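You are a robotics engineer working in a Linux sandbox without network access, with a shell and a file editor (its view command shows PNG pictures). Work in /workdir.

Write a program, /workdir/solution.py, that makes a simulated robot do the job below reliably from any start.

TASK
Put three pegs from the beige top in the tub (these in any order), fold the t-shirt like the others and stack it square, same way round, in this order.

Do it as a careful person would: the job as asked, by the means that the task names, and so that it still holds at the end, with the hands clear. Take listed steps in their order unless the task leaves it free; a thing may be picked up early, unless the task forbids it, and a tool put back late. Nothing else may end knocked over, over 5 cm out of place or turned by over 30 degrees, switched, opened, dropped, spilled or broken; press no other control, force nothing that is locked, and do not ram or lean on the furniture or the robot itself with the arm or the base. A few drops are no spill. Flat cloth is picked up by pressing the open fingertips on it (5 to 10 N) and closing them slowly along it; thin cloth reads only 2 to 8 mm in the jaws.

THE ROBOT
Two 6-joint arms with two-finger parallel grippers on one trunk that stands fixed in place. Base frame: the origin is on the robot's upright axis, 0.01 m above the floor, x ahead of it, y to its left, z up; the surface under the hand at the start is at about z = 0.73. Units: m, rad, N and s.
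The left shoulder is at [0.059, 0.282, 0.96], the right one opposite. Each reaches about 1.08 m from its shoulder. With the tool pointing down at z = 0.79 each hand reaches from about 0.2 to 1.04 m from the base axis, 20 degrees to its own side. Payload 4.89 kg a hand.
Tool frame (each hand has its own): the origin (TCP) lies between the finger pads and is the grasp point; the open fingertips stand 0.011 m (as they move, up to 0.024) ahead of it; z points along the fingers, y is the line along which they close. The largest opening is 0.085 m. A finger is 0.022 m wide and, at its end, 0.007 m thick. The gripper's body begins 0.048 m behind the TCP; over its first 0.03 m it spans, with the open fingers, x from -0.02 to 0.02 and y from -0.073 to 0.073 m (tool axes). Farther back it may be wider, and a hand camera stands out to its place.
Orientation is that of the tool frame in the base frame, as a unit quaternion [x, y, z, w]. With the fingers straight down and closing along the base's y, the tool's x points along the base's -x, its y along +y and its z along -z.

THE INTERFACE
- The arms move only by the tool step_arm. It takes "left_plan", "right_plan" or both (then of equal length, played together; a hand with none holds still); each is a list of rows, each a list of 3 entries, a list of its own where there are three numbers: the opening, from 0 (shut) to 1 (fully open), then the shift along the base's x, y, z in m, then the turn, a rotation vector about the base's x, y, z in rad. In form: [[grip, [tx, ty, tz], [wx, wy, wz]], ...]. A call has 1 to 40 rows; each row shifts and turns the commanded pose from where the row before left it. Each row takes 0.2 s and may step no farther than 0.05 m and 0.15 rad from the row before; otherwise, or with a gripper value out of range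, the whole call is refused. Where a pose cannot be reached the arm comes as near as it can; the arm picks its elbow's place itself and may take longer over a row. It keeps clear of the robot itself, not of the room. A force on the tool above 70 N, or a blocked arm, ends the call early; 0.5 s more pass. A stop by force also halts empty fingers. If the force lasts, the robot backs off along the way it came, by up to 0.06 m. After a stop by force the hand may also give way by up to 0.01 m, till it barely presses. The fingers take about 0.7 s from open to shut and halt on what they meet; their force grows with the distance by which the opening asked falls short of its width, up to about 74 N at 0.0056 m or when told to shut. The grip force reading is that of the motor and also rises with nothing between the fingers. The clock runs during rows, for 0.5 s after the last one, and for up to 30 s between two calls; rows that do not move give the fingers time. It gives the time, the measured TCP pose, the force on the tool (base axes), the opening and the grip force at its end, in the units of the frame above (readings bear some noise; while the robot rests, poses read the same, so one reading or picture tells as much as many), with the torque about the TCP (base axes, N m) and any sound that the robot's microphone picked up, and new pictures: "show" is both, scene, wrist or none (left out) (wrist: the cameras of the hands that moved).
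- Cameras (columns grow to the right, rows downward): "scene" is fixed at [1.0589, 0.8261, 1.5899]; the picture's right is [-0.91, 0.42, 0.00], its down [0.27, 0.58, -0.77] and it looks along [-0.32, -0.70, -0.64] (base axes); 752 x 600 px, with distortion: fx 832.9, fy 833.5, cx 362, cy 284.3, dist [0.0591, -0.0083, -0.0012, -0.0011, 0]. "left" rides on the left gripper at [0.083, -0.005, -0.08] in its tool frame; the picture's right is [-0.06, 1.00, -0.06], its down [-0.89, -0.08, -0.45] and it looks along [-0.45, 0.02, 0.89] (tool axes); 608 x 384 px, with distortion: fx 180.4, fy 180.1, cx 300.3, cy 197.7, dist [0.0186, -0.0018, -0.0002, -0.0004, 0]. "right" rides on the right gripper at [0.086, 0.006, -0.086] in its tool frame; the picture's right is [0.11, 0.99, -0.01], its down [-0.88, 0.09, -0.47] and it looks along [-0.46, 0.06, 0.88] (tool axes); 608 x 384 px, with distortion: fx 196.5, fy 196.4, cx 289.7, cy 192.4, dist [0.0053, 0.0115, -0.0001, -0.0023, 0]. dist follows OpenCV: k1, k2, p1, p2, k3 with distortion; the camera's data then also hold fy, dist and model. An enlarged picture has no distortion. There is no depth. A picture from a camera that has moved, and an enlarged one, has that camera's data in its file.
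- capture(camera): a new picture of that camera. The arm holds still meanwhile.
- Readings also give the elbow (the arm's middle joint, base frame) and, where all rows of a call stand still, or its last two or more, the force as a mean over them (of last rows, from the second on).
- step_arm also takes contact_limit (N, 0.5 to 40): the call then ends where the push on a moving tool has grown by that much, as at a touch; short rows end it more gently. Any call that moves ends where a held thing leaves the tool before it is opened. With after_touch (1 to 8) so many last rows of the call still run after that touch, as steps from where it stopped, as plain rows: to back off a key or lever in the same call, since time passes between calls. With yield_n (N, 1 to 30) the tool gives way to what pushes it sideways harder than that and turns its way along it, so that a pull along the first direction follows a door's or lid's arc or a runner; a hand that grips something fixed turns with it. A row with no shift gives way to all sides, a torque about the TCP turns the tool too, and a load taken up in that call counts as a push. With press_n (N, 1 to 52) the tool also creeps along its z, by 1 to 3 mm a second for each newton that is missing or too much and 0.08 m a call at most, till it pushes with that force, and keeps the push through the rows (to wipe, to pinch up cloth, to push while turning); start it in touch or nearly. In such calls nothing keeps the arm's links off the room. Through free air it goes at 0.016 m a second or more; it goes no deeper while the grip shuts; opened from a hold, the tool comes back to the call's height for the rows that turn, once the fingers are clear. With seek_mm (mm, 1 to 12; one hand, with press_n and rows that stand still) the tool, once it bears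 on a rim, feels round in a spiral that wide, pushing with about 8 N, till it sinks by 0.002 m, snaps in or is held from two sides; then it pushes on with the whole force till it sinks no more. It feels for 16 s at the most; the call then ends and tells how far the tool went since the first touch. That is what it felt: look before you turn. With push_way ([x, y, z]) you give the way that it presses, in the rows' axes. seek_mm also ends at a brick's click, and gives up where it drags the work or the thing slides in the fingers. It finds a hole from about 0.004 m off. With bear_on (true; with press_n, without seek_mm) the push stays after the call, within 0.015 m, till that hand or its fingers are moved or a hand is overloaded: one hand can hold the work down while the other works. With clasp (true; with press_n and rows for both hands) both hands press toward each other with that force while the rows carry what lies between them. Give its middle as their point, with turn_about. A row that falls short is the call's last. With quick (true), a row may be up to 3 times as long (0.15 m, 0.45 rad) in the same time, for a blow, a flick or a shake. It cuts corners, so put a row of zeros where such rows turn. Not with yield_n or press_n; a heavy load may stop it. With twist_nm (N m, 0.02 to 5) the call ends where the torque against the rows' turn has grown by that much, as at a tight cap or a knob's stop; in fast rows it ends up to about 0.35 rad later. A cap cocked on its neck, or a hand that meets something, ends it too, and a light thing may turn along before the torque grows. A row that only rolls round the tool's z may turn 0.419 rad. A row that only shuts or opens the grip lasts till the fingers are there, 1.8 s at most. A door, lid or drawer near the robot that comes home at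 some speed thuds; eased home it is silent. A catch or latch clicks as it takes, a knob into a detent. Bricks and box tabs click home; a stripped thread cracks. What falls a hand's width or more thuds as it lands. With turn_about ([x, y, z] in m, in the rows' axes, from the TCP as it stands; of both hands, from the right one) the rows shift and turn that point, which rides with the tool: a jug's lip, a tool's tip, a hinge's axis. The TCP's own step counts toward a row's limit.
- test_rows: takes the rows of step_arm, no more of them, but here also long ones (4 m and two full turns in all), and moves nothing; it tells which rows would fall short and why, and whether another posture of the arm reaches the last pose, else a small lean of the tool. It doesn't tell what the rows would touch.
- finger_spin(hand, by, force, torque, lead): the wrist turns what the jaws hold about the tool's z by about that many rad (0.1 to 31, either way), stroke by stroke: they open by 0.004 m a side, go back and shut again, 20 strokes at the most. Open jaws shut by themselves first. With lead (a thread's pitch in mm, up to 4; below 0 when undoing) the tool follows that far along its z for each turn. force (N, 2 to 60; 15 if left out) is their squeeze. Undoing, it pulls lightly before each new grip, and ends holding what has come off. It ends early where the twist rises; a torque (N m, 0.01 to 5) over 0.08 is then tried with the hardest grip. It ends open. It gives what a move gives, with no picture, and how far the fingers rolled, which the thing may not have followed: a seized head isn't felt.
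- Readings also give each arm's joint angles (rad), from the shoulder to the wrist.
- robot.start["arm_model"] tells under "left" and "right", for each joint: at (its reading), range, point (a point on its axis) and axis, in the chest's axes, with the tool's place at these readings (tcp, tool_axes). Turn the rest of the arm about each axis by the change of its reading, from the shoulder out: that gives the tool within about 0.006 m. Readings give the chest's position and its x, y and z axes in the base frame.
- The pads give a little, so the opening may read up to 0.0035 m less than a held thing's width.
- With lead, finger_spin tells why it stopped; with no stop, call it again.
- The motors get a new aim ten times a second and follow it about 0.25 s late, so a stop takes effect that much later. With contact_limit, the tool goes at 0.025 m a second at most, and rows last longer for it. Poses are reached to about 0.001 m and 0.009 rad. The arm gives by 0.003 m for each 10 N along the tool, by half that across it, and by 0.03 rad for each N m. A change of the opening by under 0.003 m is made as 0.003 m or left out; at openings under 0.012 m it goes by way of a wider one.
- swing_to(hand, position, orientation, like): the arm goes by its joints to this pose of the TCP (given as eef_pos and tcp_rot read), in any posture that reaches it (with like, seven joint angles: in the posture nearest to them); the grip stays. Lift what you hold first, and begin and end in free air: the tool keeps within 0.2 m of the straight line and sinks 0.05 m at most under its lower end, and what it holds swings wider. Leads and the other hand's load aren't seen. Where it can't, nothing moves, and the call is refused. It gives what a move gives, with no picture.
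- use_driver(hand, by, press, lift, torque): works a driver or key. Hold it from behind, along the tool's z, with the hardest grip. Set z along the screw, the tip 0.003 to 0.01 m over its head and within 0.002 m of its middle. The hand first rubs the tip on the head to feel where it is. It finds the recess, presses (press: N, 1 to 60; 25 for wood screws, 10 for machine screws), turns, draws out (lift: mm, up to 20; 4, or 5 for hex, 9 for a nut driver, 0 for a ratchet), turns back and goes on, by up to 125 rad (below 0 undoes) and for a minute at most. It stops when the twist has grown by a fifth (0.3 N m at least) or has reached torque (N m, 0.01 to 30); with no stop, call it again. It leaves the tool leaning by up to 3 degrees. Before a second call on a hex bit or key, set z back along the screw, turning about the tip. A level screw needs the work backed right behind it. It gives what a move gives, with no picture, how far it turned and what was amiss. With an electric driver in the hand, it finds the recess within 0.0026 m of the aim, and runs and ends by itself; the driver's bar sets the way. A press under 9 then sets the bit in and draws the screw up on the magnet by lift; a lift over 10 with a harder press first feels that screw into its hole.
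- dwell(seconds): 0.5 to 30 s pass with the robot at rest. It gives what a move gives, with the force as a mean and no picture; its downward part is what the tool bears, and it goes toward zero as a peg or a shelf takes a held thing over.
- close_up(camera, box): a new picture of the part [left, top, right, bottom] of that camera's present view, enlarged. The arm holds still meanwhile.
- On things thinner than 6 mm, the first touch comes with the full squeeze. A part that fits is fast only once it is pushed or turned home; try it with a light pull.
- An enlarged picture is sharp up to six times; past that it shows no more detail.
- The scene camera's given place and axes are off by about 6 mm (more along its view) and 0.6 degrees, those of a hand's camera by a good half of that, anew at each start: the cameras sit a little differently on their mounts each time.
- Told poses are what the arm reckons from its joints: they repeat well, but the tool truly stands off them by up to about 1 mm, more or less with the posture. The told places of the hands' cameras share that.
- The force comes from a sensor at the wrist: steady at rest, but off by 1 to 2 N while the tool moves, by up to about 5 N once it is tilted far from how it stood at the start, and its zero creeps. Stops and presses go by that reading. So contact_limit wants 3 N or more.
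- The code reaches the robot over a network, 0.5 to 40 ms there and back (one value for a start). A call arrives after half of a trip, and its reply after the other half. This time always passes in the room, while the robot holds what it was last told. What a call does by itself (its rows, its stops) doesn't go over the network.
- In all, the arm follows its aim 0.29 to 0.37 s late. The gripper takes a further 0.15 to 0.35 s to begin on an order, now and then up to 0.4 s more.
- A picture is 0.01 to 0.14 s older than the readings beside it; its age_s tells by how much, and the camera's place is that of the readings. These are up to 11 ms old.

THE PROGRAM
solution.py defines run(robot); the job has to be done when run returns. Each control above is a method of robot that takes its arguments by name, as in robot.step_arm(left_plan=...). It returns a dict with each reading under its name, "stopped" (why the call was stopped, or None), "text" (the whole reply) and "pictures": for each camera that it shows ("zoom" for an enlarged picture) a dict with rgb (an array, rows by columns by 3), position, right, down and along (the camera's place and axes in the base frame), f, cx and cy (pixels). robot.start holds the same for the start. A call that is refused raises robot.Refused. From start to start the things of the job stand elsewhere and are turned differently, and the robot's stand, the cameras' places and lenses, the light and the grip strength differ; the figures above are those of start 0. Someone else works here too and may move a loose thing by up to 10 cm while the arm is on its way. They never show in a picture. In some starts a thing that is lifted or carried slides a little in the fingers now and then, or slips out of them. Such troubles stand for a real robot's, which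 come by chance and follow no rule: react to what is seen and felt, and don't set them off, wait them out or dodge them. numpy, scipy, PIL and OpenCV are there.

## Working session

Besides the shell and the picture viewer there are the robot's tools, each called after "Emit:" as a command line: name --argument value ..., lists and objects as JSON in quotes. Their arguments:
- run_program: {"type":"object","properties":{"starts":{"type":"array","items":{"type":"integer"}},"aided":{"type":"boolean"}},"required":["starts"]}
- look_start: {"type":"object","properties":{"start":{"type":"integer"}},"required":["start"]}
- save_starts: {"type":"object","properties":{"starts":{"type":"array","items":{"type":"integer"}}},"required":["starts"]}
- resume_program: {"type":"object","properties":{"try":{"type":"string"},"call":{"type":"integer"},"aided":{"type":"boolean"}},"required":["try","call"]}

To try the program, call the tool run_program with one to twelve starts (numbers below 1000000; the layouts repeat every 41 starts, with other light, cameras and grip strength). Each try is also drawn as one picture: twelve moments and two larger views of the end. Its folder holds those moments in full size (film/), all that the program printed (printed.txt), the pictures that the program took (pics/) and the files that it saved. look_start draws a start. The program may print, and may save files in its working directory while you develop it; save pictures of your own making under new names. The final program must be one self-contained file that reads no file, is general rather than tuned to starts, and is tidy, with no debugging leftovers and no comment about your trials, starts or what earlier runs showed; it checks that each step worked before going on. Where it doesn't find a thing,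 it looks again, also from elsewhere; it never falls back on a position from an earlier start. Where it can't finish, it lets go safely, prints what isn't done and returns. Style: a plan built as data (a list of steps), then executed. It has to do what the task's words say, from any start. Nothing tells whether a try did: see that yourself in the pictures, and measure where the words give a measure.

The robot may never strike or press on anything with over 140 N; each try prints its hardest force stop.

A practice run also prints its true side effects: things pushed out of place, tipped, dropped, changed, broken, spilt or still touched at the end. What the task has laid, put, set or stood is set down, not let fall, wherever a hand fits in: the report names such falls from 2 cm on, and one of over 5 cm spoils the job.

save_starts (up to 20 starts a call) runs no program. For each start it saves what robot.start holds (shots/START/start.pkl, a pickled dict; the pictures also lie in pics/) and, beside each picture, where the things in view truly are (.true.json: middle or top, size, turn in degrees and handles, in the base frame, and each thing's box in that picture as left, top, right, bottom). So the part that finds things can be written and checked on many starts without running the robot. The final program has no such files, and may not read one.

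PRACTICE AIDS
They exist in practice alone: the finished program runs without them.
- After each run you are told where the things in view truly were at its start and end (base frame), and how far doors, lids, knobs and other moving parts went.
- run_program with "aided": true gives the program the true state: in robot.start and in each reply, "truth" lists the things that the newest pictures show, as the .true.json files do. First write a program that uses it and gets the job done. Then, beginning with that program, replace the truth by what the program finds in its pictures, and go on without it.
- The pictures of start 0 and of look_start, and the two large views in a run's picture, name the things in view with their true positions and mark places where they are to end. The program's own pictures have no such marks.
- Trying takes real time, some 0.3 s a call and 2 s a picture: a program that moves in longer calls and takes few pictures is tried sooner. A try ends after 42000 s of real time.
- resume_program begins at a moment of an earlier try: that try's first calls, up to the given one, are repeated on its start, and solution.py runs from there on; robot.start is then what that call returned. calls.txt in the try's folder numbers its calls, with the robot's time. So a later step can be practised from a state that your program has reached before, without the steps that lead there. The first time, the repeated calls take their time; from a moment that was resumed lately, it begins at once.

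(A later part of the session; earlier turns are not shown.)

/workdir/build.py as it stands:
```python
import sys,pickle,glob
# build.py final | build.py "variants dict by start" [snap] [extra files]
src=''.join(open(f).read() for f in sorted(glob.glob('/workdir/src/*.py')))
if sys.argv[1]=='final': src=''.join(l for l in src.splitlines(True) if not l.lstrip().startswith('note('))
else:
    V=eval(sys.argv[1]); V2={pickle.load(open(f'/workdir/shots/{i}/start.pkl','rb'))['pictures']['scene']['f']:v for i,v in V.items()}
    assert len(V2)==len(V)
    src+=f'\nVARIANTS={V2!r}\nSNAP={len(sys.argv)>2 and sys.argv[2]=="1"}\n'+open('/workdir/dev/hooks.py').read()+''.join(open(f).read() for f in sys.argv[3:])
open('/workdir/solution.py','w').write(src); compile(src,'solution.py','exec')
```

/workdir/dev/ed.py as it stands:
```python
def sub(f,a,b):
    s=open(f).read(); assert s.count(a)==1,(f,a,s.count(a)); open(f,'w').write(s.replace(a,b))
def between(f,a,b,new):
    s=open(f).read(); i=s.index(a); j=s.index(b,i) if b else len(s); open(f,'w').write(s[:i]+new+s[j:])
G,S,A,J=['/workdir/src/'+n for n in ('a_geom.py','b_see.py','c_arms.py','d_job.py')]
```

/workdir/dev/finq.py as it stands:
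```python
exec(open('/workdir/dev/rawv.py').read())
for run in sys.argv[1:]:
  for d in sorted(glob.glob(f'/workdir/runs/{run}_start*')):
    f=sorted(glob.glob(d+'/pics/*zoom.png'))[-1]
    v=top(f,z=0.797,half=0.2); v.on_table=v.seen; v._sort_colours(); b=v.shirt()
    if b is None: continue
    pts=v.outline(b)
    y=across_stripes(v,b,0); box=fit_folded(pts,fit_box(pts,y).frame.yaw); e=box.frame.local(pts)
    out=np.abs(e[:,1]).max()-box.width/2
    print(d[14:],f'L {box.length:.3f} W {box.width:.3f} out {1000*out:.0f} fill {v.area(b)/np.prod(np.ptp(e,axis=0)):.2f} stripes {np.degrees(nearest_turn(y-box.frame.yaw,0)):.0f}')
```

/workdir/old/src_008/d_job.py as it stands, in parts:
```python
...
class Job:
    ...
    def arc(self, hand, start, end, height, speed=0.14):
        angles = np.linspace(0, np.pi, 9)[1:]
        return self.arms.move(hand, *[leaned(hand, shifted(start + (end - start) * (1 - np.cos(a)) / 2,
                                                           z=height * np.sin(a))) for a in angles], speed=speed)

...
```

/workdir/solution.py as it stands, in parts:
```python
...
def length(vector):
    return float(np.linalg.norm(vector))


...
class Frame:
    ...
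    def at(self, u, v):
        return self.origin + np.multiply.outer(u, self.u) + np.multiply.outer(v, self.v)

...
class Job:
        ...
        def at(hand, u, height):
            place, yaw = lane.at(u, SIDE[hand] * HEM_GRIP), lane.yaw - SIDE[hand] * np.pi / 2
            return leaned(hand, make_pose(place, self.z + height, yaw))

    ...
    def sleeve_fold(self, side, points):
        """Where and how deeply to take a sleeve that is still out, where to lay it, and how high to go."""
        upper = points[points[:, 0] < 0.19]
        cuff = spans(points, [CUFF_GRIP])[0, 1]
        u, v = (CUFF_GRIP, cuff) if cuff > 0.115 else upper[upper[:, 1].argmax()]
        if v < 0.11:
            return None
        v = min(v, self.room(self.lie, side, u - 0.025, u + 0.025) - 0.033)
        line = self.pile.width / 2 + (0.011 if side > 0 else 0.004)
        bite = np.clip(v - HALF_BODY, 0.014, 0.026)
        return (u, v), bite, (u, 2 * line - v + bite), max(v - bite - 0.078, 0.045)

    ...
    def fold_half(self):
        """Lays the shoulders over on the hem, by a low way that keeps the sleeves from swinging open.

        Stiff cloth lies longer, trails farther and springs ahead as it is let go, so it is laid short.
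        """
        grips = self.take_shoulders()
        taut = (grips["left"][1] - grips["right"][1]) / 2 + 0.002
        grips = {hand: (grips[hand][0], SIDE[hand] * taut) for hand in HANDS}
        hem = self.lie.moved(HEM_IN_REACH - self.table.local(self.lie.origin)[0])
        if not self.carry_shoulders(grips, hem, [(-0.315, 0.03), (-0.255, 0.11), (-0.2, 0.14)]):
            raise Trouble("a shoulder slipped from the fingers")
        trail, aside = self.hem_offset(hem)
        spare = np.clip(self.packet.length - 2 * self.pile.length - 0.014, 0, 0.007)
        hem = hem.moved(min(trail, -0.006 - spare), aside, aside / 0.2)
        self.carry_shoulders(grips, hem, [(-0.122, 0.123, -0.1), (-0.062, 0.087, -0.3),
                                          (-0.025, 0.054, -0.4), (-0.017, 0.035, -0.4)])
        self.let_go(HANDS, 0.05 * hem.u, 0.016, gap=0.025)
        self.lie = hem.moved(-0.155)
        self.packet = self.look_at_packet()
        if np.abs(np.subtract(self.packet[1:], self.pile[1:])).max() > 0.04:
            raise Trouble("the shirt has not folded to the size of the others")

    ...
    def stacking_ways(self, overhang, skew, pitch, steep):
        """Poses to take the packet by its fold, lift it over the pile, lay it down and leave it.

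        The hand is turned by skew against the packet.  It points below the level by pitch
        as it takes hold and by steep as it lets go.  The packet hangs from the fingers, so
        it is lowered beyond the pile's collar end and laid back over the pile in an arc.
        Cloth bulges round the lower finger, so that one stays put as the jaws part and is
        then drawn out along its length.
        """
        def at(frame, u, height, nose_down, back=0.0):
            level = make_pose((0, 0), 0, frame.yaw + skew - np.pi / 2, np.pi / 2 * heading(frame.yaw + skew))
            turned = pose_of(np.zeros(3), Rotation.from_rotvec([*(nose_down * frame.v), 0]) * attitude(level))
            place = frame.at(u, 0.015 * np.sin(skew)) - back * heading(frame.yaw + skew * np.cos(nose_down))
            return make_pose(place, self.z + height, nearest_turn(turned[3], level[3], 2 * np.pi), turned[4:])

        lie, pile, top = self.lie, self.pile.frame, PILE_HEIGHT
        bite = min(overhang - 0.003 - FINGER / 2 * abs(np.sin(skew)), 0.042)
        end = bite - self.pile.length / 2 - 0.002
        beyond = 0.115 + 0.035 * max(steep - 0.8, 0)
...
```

View /workdir/pics/m0.png

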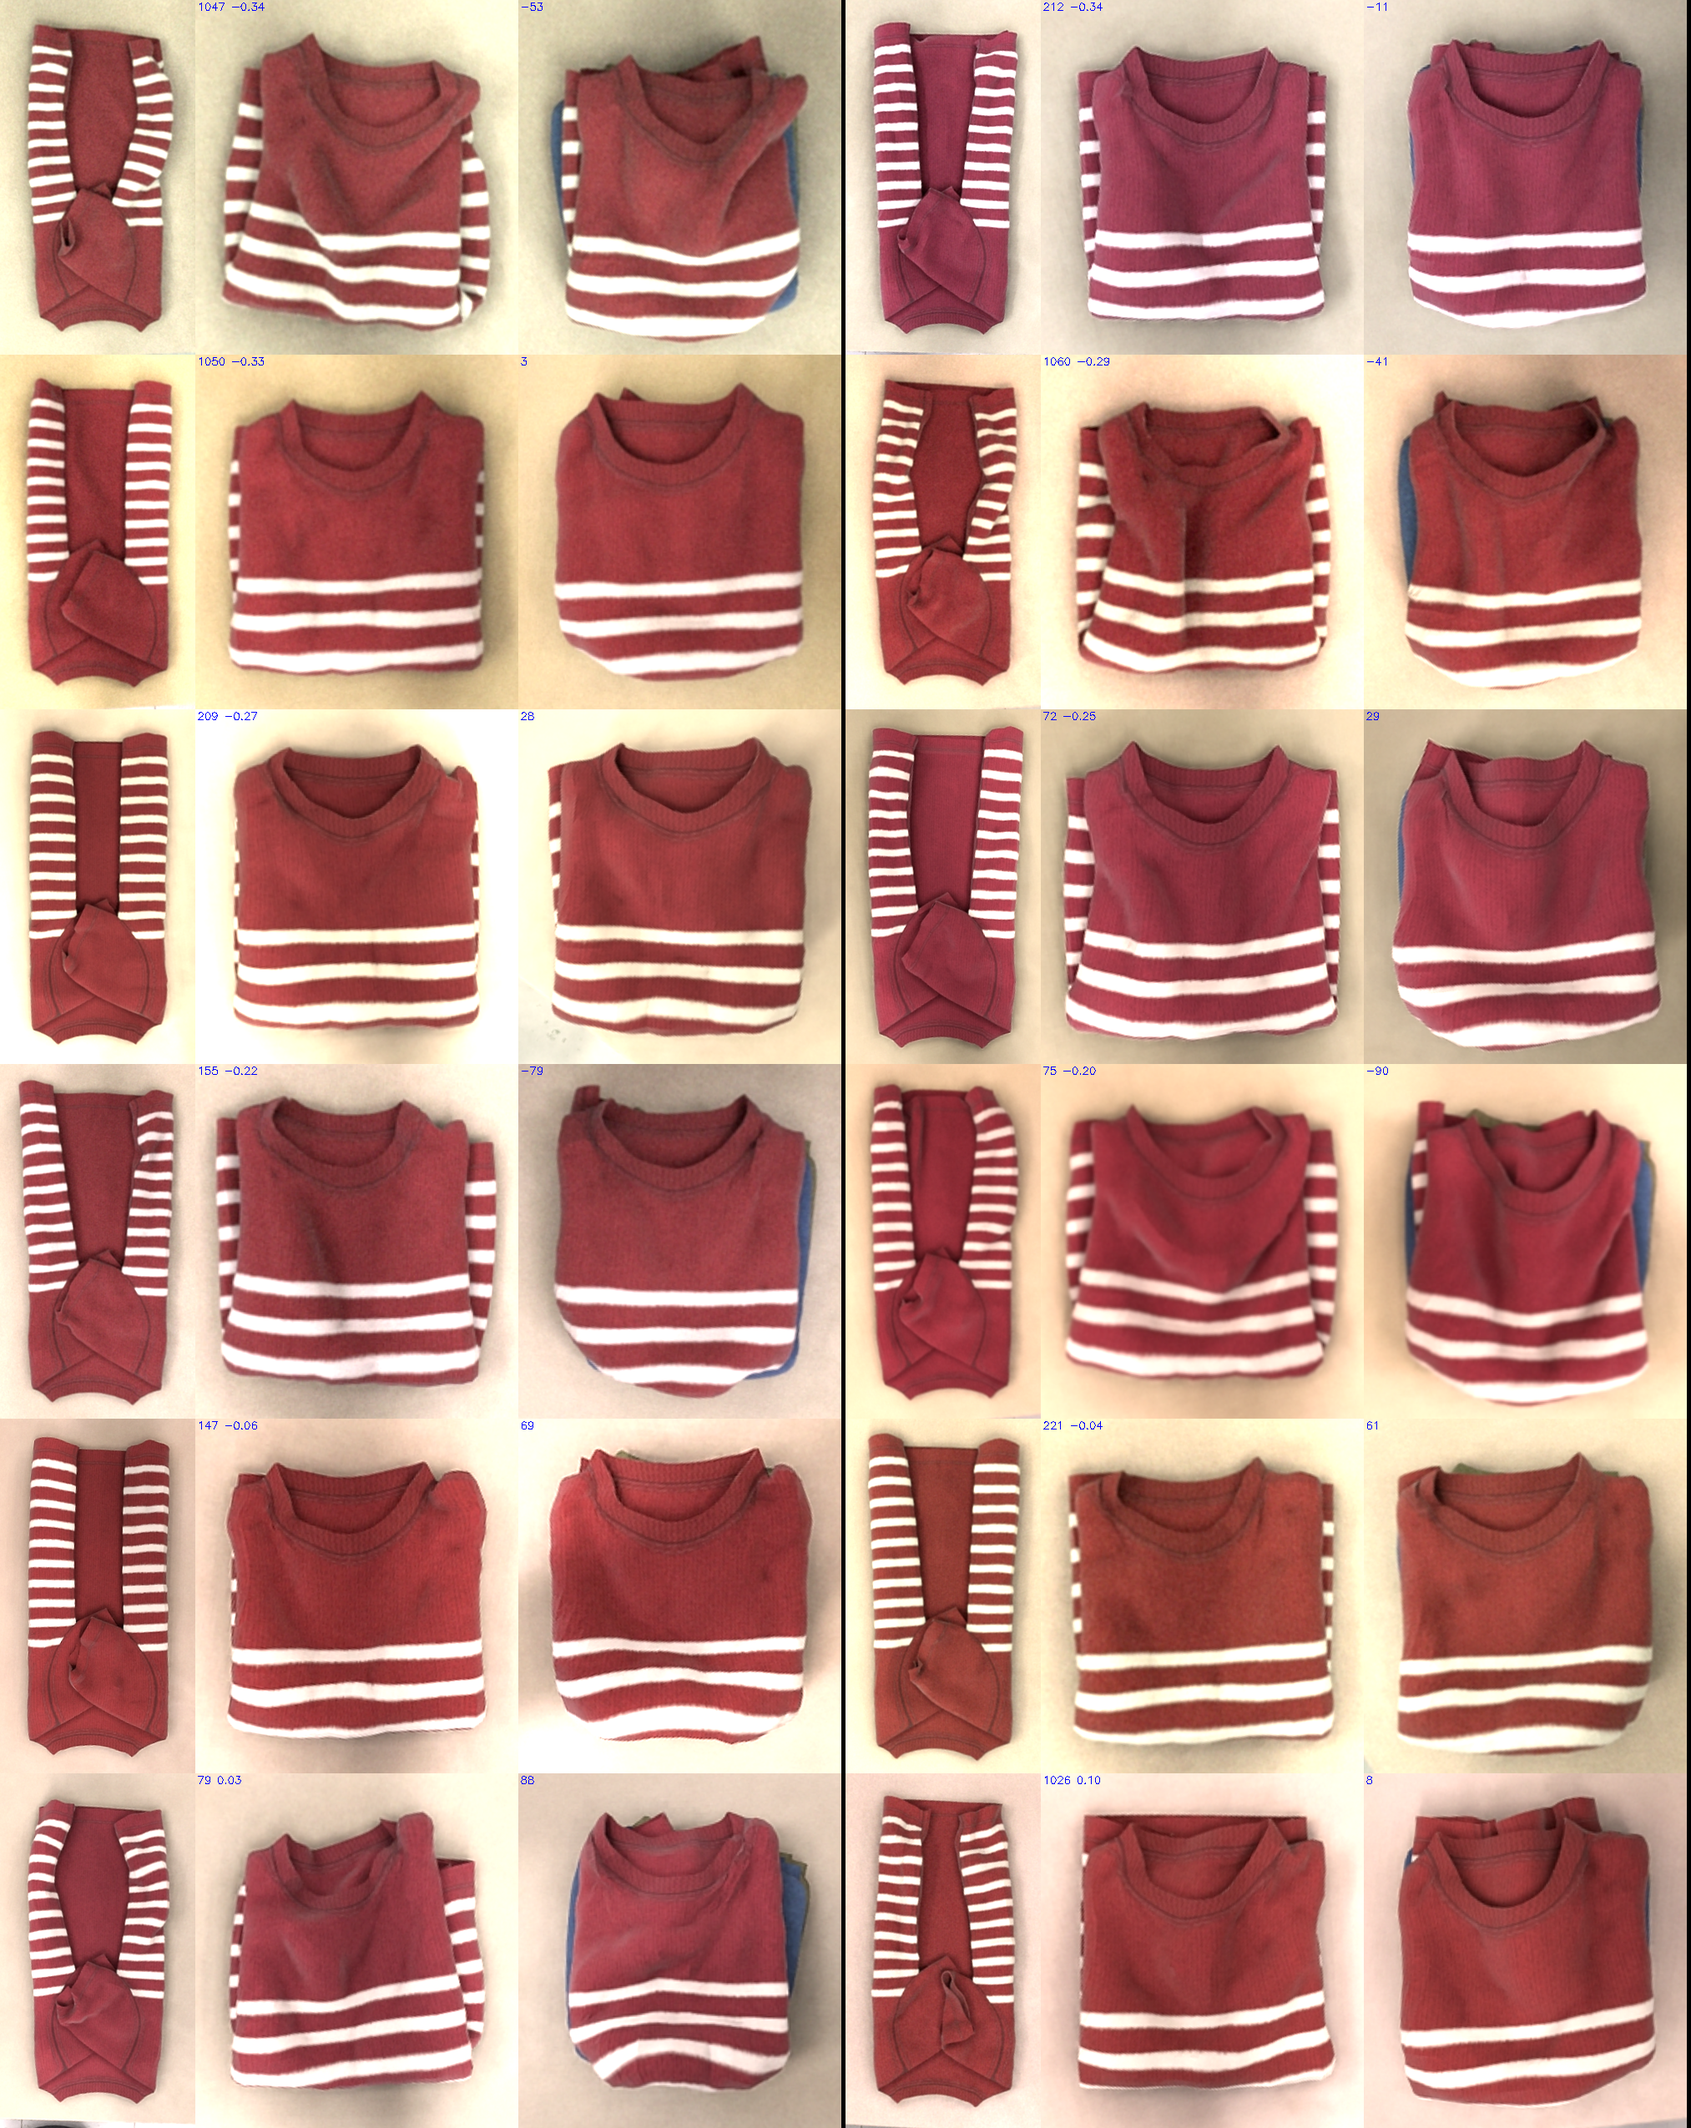

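```bash
cd /workdir && for d in runs/130_*; do echo $(basename $d) $(grep "^strip" $d/log.txt | tail -1 | cut -d' ' -f3-) $(grep "^choice" $d/log.txt | tail -1); done
```

```text
130_start1026 [[-83, 73], [-83, 77], [-78, 76], [-75, 77], [-61, 73]] choice ((0.0), 0.12, 0.44) 0.0399
130_start1047 [[-66, 73], [-68, 77], [-62, 76], [-82, 81], [-70, 75]] choice ((0.0), 0.27, 0.44) 0.0405
130_start1050 [[-79, 80], [-78, 83], [-77, 85], [-80, 84], [-81, 81]] choice ((-0.3), 0.12, 0.44) 0.0372
130_start1060 [[-73, 68], [-74, 73], [-71, 76], [-79, 74], [-83, 63]] choice ((-0.15), 0.12, 0.44) 0.0370
130_start147 [[-79, 78], [-78, 79], [-75, 78], [-73, 79], [-74, 79]] choice ((-0.15), 0.12, 1.3) 0.0429
130_start155 [[-74, 70], [-76, 73], [-76, 74], [-79, 82], [-77, 85]] choice ((0.0), 0.42, 0.44) 0.0369
130_start209 [[-78, 72], [-78, 75], [-76, 72], [-79, 76], [-78, 76]] choice ((-0.3), 0.12, 0.8) 0.0424
130_start212 [[-70, 71], [-72, 75], [-70, 78], [-76, 82], [-78, 81]] choice ((-0.3), 0.12, 0.44) 0.0415
130_start221 [[-74, 75], [-73, 76], [-69, 76], [-74, 83], [-74, 85]] choice ((0.0), 0.12, 1.3) 0.0416
130_start72 [[-71, 75], [-74, 80], [-73, 82], [-80, 84], [-82, 81]] choice ((-0.15), 0.12, 0.8) 0.0390
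130_start75 [[-69, 72], [-73, 77], [-72, 76], [-82, 78], [-74, 74]] choice ((0.15), 0.27, 0.44) 0.0359
130_start79 [[-70, 68], [-76, 73], [-75, 77], [-79, 84], [-70, 74]] choice ((0.0), 0.12, 1.5) 0.0394
```

```bash
cd /workdir && python3 - <<'EOF'
exec(open('dev/ed.py').read())
sub(J,"(0.011 if side > 0 else 0.004)","(0.012 if side > 0 else 0.0065)")
sub(J,"max(v - bite - 0.078, 0.045)","max(v - bite - 0.08, 0.045)")
sub(J,"""[(-0.122, 0.123, -0.1), (-0.062, 0.087, -0.3),
                                          (-0.025, 0.054, -0.4), (-0.017, 0.035, -0.4)]""","""[(-0.122, 0.123, -0.1), (-0.06, 0.087, -0.3),
                                          (-0.021, 0.054, -0.4), (-0.012, 0.035, -0.4)]""")
between(J,'        """Poses to take the packet by its fold','        def at(frame, u, height, nose_down','''        """Poses to take the packet by its fold, lift it over the pile, lay it down and leave it.

        The hand is turned by skew against the packet.  It points below the level by pitch
        as it takes hold and by steep as it lets go.  The fold droops over the table's edge,
        so the lower finger lifts it level before the upper one comes down.  The packet hangs
        from the fingers, so it is lowered beyond the pile's collar end and laid back over the
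        pile in an arc.  Cloth bulges round the lower finger, so that one stays put as the jaws
        part and is then drawn out along its length.
        """
''')
EOF
python3 build.py final && cp solution.py old/final_131.py && rm -rf old/src_131 && cp -r src old/src_131 && md5sum solution.py && wc -l solution.py && awk 'length>110' solution.py | wc -l; grep -n "note\|open(\|import " solution.py; python3 -m pyflakes solution.py 2>&1 | head; sed -n '/def stacking_ways/,/return take/p' solution.py
```

```text
b2ce815c8f94f5eba4a525380146dc87  solution.py
1420 solution.py
0
11:from collections import namedtuple
12:from itertools import combinations, product
14:import cv2
15:import numpy as np
16:from scipy import ndimage, optimize
17:from scipy.spatial.transform import Rotation
python3.13: No module named pyflakes
    def stacking_ways(self, overhang, skew, pitch, steep):
        """Poses to take the packet by its fold, lift it over the pile, lay it down and leave it.

        The hand is turned by skew against the packet.  It points below the level by pitch
        as it takes hold and by steep as it lets go.  The fold droops over the table's edge,
        so the lower finger lifts it level before the upper one comes down.  The packet hangs
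        from the fingers, so it is lowered beyond the pile's collar end and laid back over the
        pile in an arc.  Cloth bulges round the lower finger, so that one stays put as the jaws
        part and is then drawn out along its length.
        """
        def at(frame, u, height, nose_down, back=0.0):
            level = make_pose((0, 0), 0, frame.yaw + skew - np.pi / 2, np.pi / 2 * heading(frame.yaw + skew))
            turned = pose_of(np.zeros(3), Rotation.from_rotvec([*(nose_down * frame.v), 0]) * attitude(level))
            place = frame.at(u, 0.015 * np.sin(skew)) - back * heading(frame.yaw + skew * np.cos(nose_down))
            return make_pose(place, self.z + height, nearest_turn(turned[3], level[3], 2 * np.pi), turned[4:])

        lie, pile, top = self.lie, self.pile.frame, PILE_HEIGHT
        bite = min(overhang - 0.003 - FINGER / 2 * abs(np.sin(skew)), 0.042)
        end = bite - self.pile.length / 2 - 0.002
        beyond = 0.115 + 0.035 * max(steep - 0.8, 0)
        low, deeper = 0.014 - 0.035 * np.sin(pitch), 0.008 + OPEN / 2 * np.sin(pitch)
        take = [at(lie, bite, 0.12, pitch, bite + 0.02),
                at(lie, bite, low, pitch, bite + 0.02),
                at(lie, bite, low, pitch, -deeper),
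                at(lie, bite, 0.004 + OPEN / 2, pitch, -deeper),
                at(lie, bite, 0.014, pitch)]
        lift = [at(lie, bite + 0.02, 0.075, pitch),
                at(lie, bite + 0.05, top + 0.19, pitch),
                at(pile, beyond, top + 0.19, steep - 0.22)]
        lay = [at(pile, beyond, top + 0.12, steep - 0.19),
               at(pile, 0.06, top + 0.102, steep - 0.15),
               at(pile, 0.01, top + 0.078, steep - 0.1),
               at(pile, end + 0.02, top + 0.046, steep),
               at(pile, end, top + 0.022, steep)]
        ahead, high = end + PARTED / 2 * np.sin(steep), top + 0.022 + PARTED / 2 * max(np.cos(steep), 0.3)
        back, up = (bite + 0.025) * heading(min(steep, 1.3))
        leave = [at(pile, ahead, high, steep),
                 at(pile, ahead, high + up, steep, back),
                 at(pile, ahead, top + 0.15, max(steep, 1.2), back)]
        return take, lift, lay, leave
```

Emit:
run_program --starts '[1066,1067,1068,1069,1070,1071,1072,1073,1074,1075,1076,1077]'

```text
start 1066: the program ran to its end; ended at 375 s after 196 calls; force stops 0; side effects: none; picture: runs/131_start1066/film.png
truly, at the start (base frame, m): peg middle [0.776, 0.042, 0.735], turned -116.0 degrees; shirt tub top [0.884, 0.151, 0.734], turned -90.0 degrees; peg middle [0.737, 0.163, 0.735], turned -94.0 degrees; peg middle [0.778, 0.177, 0.735], turned -81.0 degrees; striped t-shirt middle [0.854, -0.139, 0.734], its own corners (two of the hem, then the upper outer ends) [[0.663, -0.027, 0.732], [0.698, -0.294, 0.734], [0.979, -0.326, 0.733], [0.835, -0.015, 0.744]], the middle of its top edge [1.008, -0.107, 0.732], 96% lying open; tub middle [0.884, 0.151, 0.746], turned -90.0 degrees; folded blue t-shirt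 middle [0.847, -0.452, 0.759]
truly, at the end (base frame, m): peg middle [0.909, 0.149, 0.739], turned -90.0 degrees; shirt tub top [0.884, 0.151, 0.734], turned -90.0 degrees; peg middle [0.89, 0.149, 0.739], turned -90.0 degrees; peg middle [0.863, 0.15, 0.739], turned -90.0 degrees; striped t-shirt middle [0.836, -0.447, 0.786], its own corners (two of the hem, then the upper outer ends) [[0.962, -0.454, 0.777], [0.888, -0.506, 0.782], [0.861, -0.451, 0.78], [0.82, -0.462, 0.794]], the middle of its top edge [0.903, -0.483, 0.791], 25% lying open
Stopped: the shirt does not lie square on the pile. Not done: make sure that it lies square.

start 1067: the program ran to its end; ended at 393 s after 197 calls; force stops 0; side effects: none; picture: runs/131_start1067/film.png
truly, at the start (base frame, m): peg middle [0.682, 0.183, 0.748], turned -42.0 degrees; shirt tub top [0.828, 0.361, 0.747], turned -75.0 degrees; peg middle [0.771, 0.233, 0.748], turned -76.0 degrees; peg middle [0.699, 0.381, 0.748], turned -93.0 degrees; striped t-shirt middle [0.891, 0.082, 0.747], its own corners (two of the hem, then the upper outer ends) [[0.677, 0.133, 0.745], [0.783, -0.115, 0.747], [1.058, -0.053, 0.745], [0.909, 0.291, 0.745]], the middle of its top edge [1.016, 0.164, 0.745], 97% lying open; folded blue t-shirt middle [0.857, -0.198, 0.772]
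truly, at the end (base frame, m): peg middle [0.855, 0.368, 0.752], turned -75.0 degrees; shirt tub top [0.831, 0.362, 0.747], turned -75.0 degrees; peg middle [0.834, 0.362, 0.752], turned -73.0 degrees; peg middle [0.811, 0.356, 0.752], turned -75.0 degrees; striped t-shirt middle [0.846, -0.2, 0.8], its own corners (two of the hem, then the upper outer ends) [[0.934, -0.144, 0.802], [0.933, -0.211, 0.796], [0.874, -0.203, 0.787], [0.862, -0.239, 0.8]], the middle of its top edge [0.925, -0.176, 0.811], 26% lying open
The shirt is stacked, its edges within 6 mm of the pile's.

start 1068: the program ran to its end; ended at 328 s after 171 calls; force stops 0; side effects: none; picture: runs/131_start1068/film.png
truly, at the start (base frame, m): peg middle [0.736, 0.294, 0.745], turned -74.0 degrees; shirt tub top [0.849, 0.237, 0.744], turned -73.0 degrees; peg middle [0.755, 0.113, 0.745], turned -112.0 degrees; peg middle [0.692, 0.266, 0.745], turned -59.0 degrees; striped t-shirt middle [0.856, -0.065, 0.742], its own corners (two of the hem, then the upper outer ends) [[0.652, 0.033, 0.742], [0.703, -0.231, 0.745], [0.982, -0.253, 0.743], [0.902, 0.157, 0.743]], the middle of its top edge [1.014, -0.034, 0.742], 100% lying open; tub middle [0.849, 0.237, 0.756], turned -73.0 degrees; folded blue t-shirt middle [0.807, -0.353, 0.769]; folded green t-shirt middle [0.813, -0.359, 0.75]
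truly, at the end (base frame, m): peg middle [0.872, 0.244, 0.749], turned -73.0 degrees; shirt tub top [0.849, 0.237, 0.744], turned -73.0 degrees; peg middle [0.853, 0.234, 0.749], turned -74.0 degrees; peg middle [0.83, 0.231, 0.749], turned -74.0 degrees; striped t-shirt middle [0.795, -0.353, 0.796], its own corners (two of the hem, then the upper outer ends) [[0.891, -0.327, 0.798], [0.869, -0.379, 0.797], [0.819, -0.349, 0.797], [0.798, -0.4, 0.795]], the middle of its top edge [0.88, -0.364, 0.801], 26% lying open; folded blue t-shirt middle [0.806, -0.353, 0.768]
The shirt is stacked, its edges within 2 mm of the pile's.

start 1069: the program ran to its end; ended at 407 s after 210 calls; force stops 0; side effects: none; picture: runs/131_start1069/film.png
truly, at the start (base frame, m): peg middle [0.805, 0.069, 0.738], turned -79.0 degrees; shirt tub top [0.87, 0.18, 0.737], turned -91.0 degrees; peg middle [0.769, 0.222, 0.738], turned -72.0 degrees; peg middle [0.749, 0.043, 0.738], turned -133.0 degrees; striped t-shirt middle [0.901, -0.111, 0.737], its own corners (two of the hem, then the upper outer ends) [[0.702, -0.01, 0.736], [0.749, -0.275, 0.737], [1.031, -0.28, 0.735], [0.961, 0.096, 0.736]], the middle of its top edge [1.056, -0.104, 0.735], 99% lying open; tub middle [0.87, 0.18, 0.748], turned -91.0 degrees
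truly, at the end (base frame, m): peg middle [0.896, 0.178, 0.742], turned -90.0 degrees; shirt tub top [0.87, 0.18, 0.737], turned -91.0 degrees; peg middle [0.874, 0.178, 0.742], turned -91.0 degrees; peg middle [0.85, 0.18, 0.742], turned -90.0 degrees; striped t-shirt middle [0.819, -0.435, 0.79], its own corners (two of the hem, then the upper outer ends) [[0.932, -0.404, 0.787], [0.891, -0.459, 0.779], [0.831, -0.438, 0.782], [0.807, -0.473, 0.792]], the middle of its top edge [0.893, -0.447, 0.797], 24% lying open
Stopped: the shirt does not lie square on the pile. Not done: make sure that it lies square.

start 1070: the program ran to its end; ended at 387 s after 195 calls; force stops 0; side effects: none; picture: runs/131_start1070/film.png
truly, at the start (base frame, m): peg middle [0.778, -0.106, 0.741], turned -124.0 degrees; shirt tub top [0.91, -0.012, 0.74], turned -104.0 degrees; peg middle [0.726, -0.025, 0.741], turned -90.0 degrees; peg middle [0.803, 0.015, 0.741], turned -74.0 degrees; striped t-shirt middle [0.829, -0.284, 0.741], its own corners (two of the hem, then the upper outer ends) [[0.661, -0.148, 0.738], [0.645, -0.418, 0.741], [0.941, -0.431, 0.737], [0.937, -0.096, 0.739]], the middle of its top edge [0.927, -0.251, 0.747], 90% lying open; folded blue t-shirt middle [0.683, -0.616, 0.765]; folded green t-shirt middle [0.691, -0.618, 0.745]; tub middle [0.91, -0.012, 0.753], turned -104.0 degrees
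truly, at the end (base frame, m): peg middle [0.933, -0.017, 0.745], turned -103.0 degrees; shirt tub top [0.91, -0.012, 0.74], turned -104.0 degrees; peg middle [0.913, -0.012, 0.745], turned -104.0 degrees; peg middle [0.89, -0.006, 0.745], turned -104.0 degrees; striped t-shirt middle [0.685, -0.614, 0.791], its own corners (two of the hem, then the upper outer ends) [[0.745, -0.523, 0.78], [0.765, -0.609, 0.782], [0.701, -0.606, 0.788], [0.706, -0.639, 0.791]], the middle of its top edge [0.755, -0.574, 0.779], 24% lying open; folded blue t-shirt middle [0.683, -0.616, 0.764]; folded green t-shirt middle [0.691, -0.618, 0.745]
The shirt is stacked, its edges within 12 mm of the pile's.

start 1071: the program ran to its end; ended at 410 s after 196 calls; force stops 0; side effects: none; picture: runs/131_start1071/film.png
truly, at the start (base frame, m): peg middle [0.754, 0.026, 0.755], turned -99.0 degrees; shirt tub top [0.874, 0.124, 0.754], turned -97.0 degrees; peg middle [0.705, 0.074, 0.755], turned -79.0 degrees; peg middle [0.769, 0.179, 0.755], turned -67.0 degrees; striped t-shirt middle [0.848, -0.172, 0.752], its own corners (two of the hem, then the upper outer ends) [[0.663, -0.054, 0.762], [0.672, -0.313, 0.755], [0.945, -0.377, 0.753], [0.926, 0.041, 0.752]], the middle of its top edge [1.008, -0.164, 0.752], 100% lying open; folded blue t-shirt middle [0.746, -0.5, 0.779]; folded green t-shirt middle [0.747, -0.508, 0.759]; tub middle [0.874, 0.124, 0.766], turned -97.0 degrees
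truly, at the end (base frame, m): peg middle [0.9, 0.118, 0.759], turned -97.0 degrees; shirt tub top [0.874, 0.124, 0.754], turned -97.0 degrees; peg middle [0.878, 0.119, 0.759], turned -97.0 degrees; peg middle [0.853, 0.124, 0.759], turned -97.0 degrees; striped t-shirt middle [0.747, -0.495, 0.803], its own corners (two of the hem, then the upper outer ends) [[0.805, -0.52, 0.803], [0.79, -0.577, 0.802], [0.783, -0.475, 0.797], [0.733, -0.53, 0.807]], the middle of its top edge [0.818, -0.548, 0.795], 27% lying open; folded blue t-shirt middle [0.746, -0.5, 0.778]; folded green t-shirt middle [0.747, -0.508, 0.759]
The shirt is stacked, its edges within 17 mm of the pile's.

start 1072: the program ran to its end; ended at 320 s after 167 calls; force stops 0; side effects: none; picture: runs/131_start1072/film.png
truly, at the start (base frame, m): peg middle [0.786, 0.18, 0.74], turned -99.0 degrees; shirt tub top [0.86, 0.147, 0.739], turned -97.0 degrees; peg middle [0.758, 0.024, 0.74], turned -95.0 degrees; peg middle [0.674, 0.127, 0.74], turned -61.0 degrees; striped t-shirt middle [0.849, -0.147, 0.738], its own corners (two of the hem, then the upper outer ends) [[0.657, -0.03, 0.737], [0.682, -0.298, 0.739], [0.962, -0.338, 0.738], [0.923, 0.061, 0.737]], the middle of its top edge [1.0, -0.123, 0.737], 100% lying open; folded blue t-shirt middle [0.88, -0.487, 0.764]; folded green t-shirt middle [0.88, -0.495, 0.745]; tub middle [0.86, 0.147, 0.751], turned -97.0 degrees
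truly, at the end (base frame, m): peg middle [0.881, 0.142, 0.744], turned -96.0 degrees; shirt tub top [0.857, 0.147, 0.739], turned -97.0 degrees; peg middle [0.862, 0.144, 0.744], turned -96.0 degrees; peg middle [0.84, 0.145, 0.744], turned -96.0 degrees; striped t-shirt middle [0.875, -0.479, 0.789], its own corners (two of the hem, then the upper outer ends) [[0.971, -0.503, 0.789], [0.926, -0.552, 0.788], [0.911, -0.468, 0.779], [0.85, -0.519, 0.789]], the middle of its top edge [0.935, -0.532, 0.797], 27% lying open
The shirt is stacked, its edges within 5 mm of the pile's.

start 1073: the program ran to its end; ended at 371 s after 203 calls; force stops 0; side effects: none; picture: runs/131_start1073/film.png
truly, at the start (base frame, m): peg middle [0.665, -0.095, 0.738], turned -92.0 degrees; shirt tub top [0.874, -0.064, 0.738], turned -97.0 degrees; peg middle [0.731, -0.144, 0.738], turned -146.0 degrees; peg middle [0.774, -0.004, 0.738], turned -115.0 degrees; striped t-shirt middle [0.79, -0.341, 0.736], its own corners (two of the hem, then the upper outer ends) [[0.632, -0.178, 0.736], [0.588, -0.444, 0.738], [0.842, -0.562, 0.737], [0.911, -0.149, 0.737]], the middle of its top edge [0.949, -0.368, 0.735], 100% lying open; folded blue t-shirt middle [0.71, -0.661, 0.763]; tub middle [0.874, -0.064, 0.749], turned -97.0 degrees; folded green t-shirt middle [0.715, -0.668, 0.743]
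truly, at the end (base frame, m): peg middle [0.901, -0.065, 0.742], turned -96.0 degrees; shirt tub top [0.876, -0.064, 0.738], turned -97.0 degrees; peg middle [0.88, -0.063, 0.742], turned -97.0 degrees; peg middle [0.854, -0.06, 0.742], turned -96.0 degrees; striped t-shirt middle [0.706, -0.66, 0.787], its own corners (two of the hem, then the upper outer ends) [[0.784, -0.627, 0.782], [0.77, -0.698, 0.783], [0.737, -0.629, 0.781], [0.706, -0.699, 0.797]], the middle of its top edge [0.788, -0.673, 0.774], 26% lying open
The shirt is stacked, its edges within 10 mm of the pile's.

start 1074: the program ran to its end; ended at 448 s after 201 calls; force stops 0; side effects: none; picture: runs/131_start1074/film.png
truly, at the start (base frame, m): peg middle [0.672, 0.221, 0.755], turned -74.0 degrees; shirt tub top [0.817, 0.378, 0.754], turned -71.0 degrees; peg middle [0.714, 0.409, 0.755], turned -82.0 degrees; peg middle [0.744, 0.278, 0.755], turned -116.0 degrees; striped t-shirt middle [0.88, 0.078, 0.753], its own corners (two of the hem, then the upper outer ends) [[0.667, 0.154, 0.751], [0.749, -0.103, 0.754], [1.03, -0.089, 0.752], [0.866, 0.228, 0.779]], the middle of its top edge [1.031, 0.133, 0.751], 100% lying open; tub middle [0.817, 0.378, 0.766], turned -71.0 degrees; folded blue t-shirt middle [0.881, -0.269, 0.779]; folded green t-shirt middle [0.889, -0.266, 0.759]
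truly, at the end (base frame, m): peg middle [0.843, 0.382, 0.759], turned -71.0 degrees; shirt tub top [0.818, 0.378, 0.754], turned -71.0 degrees; peg middle [0.823, 0.376, 0.759], turned -72.0 degrees; peg middle [0.798, 0.369, 0.759], turned -71.0 degrees; striped t-shirt middle [0.88, -0.277, 0.806], its own corners (two of the hem, then the upper outer ends) [[0.882, -0.169, 0.791], [0.916, -0.229, 0.789], [0.852, -0.245, 0.795], [0.924, -0.301, 0.808]], the middle of its top edge [0.913, -0.198, 0.812], 24% lying open
The shirt is stacked, its edges within 5 mm of the pile's.

start 1075: the program ran to its end; ended at 424 s after 213 calls; force stops 0; side effects: none; picture: runs/131_start1075/film.png
truly, at the start (base frame, m): peg middle [0.735, 0.289, 0.755], turned -66.0 degrees; shirt tub top [0.86, 0.262, 0.754], turned -94.0 degrees; peg middle [0.773, 0.134, 0.755], turned -79.0 degrees; peg middle [0.698, 0.13, 0.755], turned -56.0 degrees; striped t-shirt middle [0.873, -0.031, 0.753], its own corners (two of the hem, then the upper outer ends) [[0.662, 0.054, 0.752], [0.84, -0.087, 0.769], [1.0, -0.218, 0.751], [0.908, 0.189, 0.753]], the middle of its top edge [1.025, 0.0, 0.751], 97% lying open; tub middle [0.86, 0.262, 0.765], turned -94.0 degrees
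truly, at the end (base frame, m): peg middle [0.886, 0.26, 0.759], turned -93.0 degrees; shirt tub top [0.86, 0.262, 0.754], turned -94.0 degrees; peg middle [0.864, 0.261, 0.759], turned -94.0 degrees; peg middle [0.839, 0.264, 0.759], turned -94.0 degrees; striped t-shirt middle [0.848, -0.368, 0.804], its own corners (two of the hem, then the upper outer ends) [[0.886, -0.275, 0.802], [0.937, -0.341, 0.802], [0.889, -0.387, 0.796], [0.864, -0.38, 0.794]], the middle of its top edge [0.895, -0.298, 0.814], 27% lying open
The shirt is stacked, its edges within 9 mm of the pile's.

start 1076: the program ran to its end; ended at 307 s after 159 calls; force stops 0; side effects: none; picture: runs/131_start1076/film.png
truly, at the start (base frame, m): peg middle [0.801, 0.039, 0.75], turned -108.0 degrees; shirt tub top [0.868, 0.173, 0.75], turned -89.0 degrees; peg middle [0.767, 0.197, 0.75], turned -81.0 degrees; peg middle [0.742, 0.03, 0.75], turned -131.0 degrees; striped t-shirt middle [0.865, -0.137, 0.748], its own corners (two of the hem, then the upper outer ends) [[0.668, -0.029, 0.748], [0.709, -0.295, 0.748], [0.966, -0.33, 0.752], [0.927, 0.081, 0.748]], the middle of its top edge [1.022, -0.119, 0.747], 100% lying open; folded blue t-shirt middle [0.768, -0.394, 0.775]; folded green t-shirt middle [0.774, -0.4, 0.755]
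truly, at the end (base frame, m): peg middle [0.892, 0.174, 0.754], turned -91.0 degrees; shirt tub top [0.868, 0.173, 0.75], turned -89.0 degrees; peg middle [0.872, 0.173, 0.754], turned -90.0 degrees; peg middle [0.847, 0.173, 0.754], turned -89.0 degrees; striped t-shirt middle [0.765, -0.393, 0.801], its own corners (two of the hem, then the upper outer ends) [[0.872, -0.376, 0.798], [0.857, -0.423, 0.799], [0.792, -0.374, 0.804], [0.759, -0.435, 0.799]], the middle of its top edge [0.84, -0.399, 0.812], 27% lying open; folded blue t-shirt middle [0.761, -0.392, 0.774]; folded green t-shirt middle [0.771, -0.4, 0.755]
The shirt is stacked, its edges within 16 mm of the pile's.

start 1077: the program ran to its end; ended at 303 s after 168 calls; force stops 0; side effects: none; picture: runs/131_start1077/film.png
truly, at the start (base frame, m): peg middle [0.734, 0.114, 0.748], turned -103.0 degrees; shirt tub top [0.901, 0.085, 0.747], turned -87.0 degrees; peg middle [0.759, -0.045, 0.748], turned -139.0 degrees; peg middle [0.773, 0.147, 0.748], turned -57.0 degrees; striped t-shirt middle [0.848, -0.224, 0.747], its own corners (two of the hem, then the upper outer ends) [[0.674, -0.08, 0.745], [0.672, -0.349, 0.746], [0.942, -0.424, 0.746], [0.833, -0.16, 0.76]], the middle of its top edge [1.013, -0.215, 0.745], 93% lying open; folded blue t-shirt middle [0.84, -0.575, 0.772]; tub middle [0.901, 0.085, 0.758], turned -87.0 degrees; folded green t-shirt middle [0.838, -0.583, 0.753]
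truly, at the end (base frame, m): peg middle [0.924, 0.086, 0.752], turned -86.0 degrees; shirt tub top [0.901, 0.085, 0.747], turned -87.0 degrees; peg middle [0.904, 0.082, 0.752], turned -87.0 degrees; peg middle [0.88, 0.082, 0.752], turned -87.0 degrees; striped t-shirt middle [0.842, -0.577, 0.799], its own corners (two of the hem, then the upper outer ends) [[0.919, -0.638, 0.797], [0.865, -0.683, 0.773], [0.872, -0.576, 0.796], [0.809, -0.608, 0.803]], the middle of its top edge [0.869, -0.646, 0.802], 26% lying open
The shirt is stacked, its edges within 14 mm of the pile's.
```

```bash
cd /workdir; rm -f pics/m0.png; python3 dev/trio.py 2 131; python3 dev/finq.py 131
```

```text
131_start1066 L 0.183 W 0.142 out 5 fill 0.76 stripes -1
131_start1067 L 0.182 W 0.153 out 5 fill 0.85 stripes 5
131_start1068 L 0.169 W 0.148 out 2 fill 0.91 stripes 3
131_start1069 L 0.187 W 0.138 out 3 fill 0.83 stripes 7
131_start1070 L 0.176 W 0.135 out 3 fill 0.85 stripes 1
131_start1071 L 0.190 W 0.149 out 3 fill 0.85 stripes 1
131_start1072 L 0.166 W 0.148 out 4 fill 0.91 stripes 1
131_start1073 L 0.177 W 0.144 out 4 fill 0.85 stripes 2
131_start1074 L 0.180 W 0.142 out 4 fill 0.84 stripes -2
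131_start1075 L 0.167 W 0.154 out 3 fill 0.89 stripes 1
131_start1076 L 0.189 W 0.154 out 4 fill 0.83 stripes 3
131_start1077 L 0.183 W 0.148 out 3 fill 0.84 stripes 4
```

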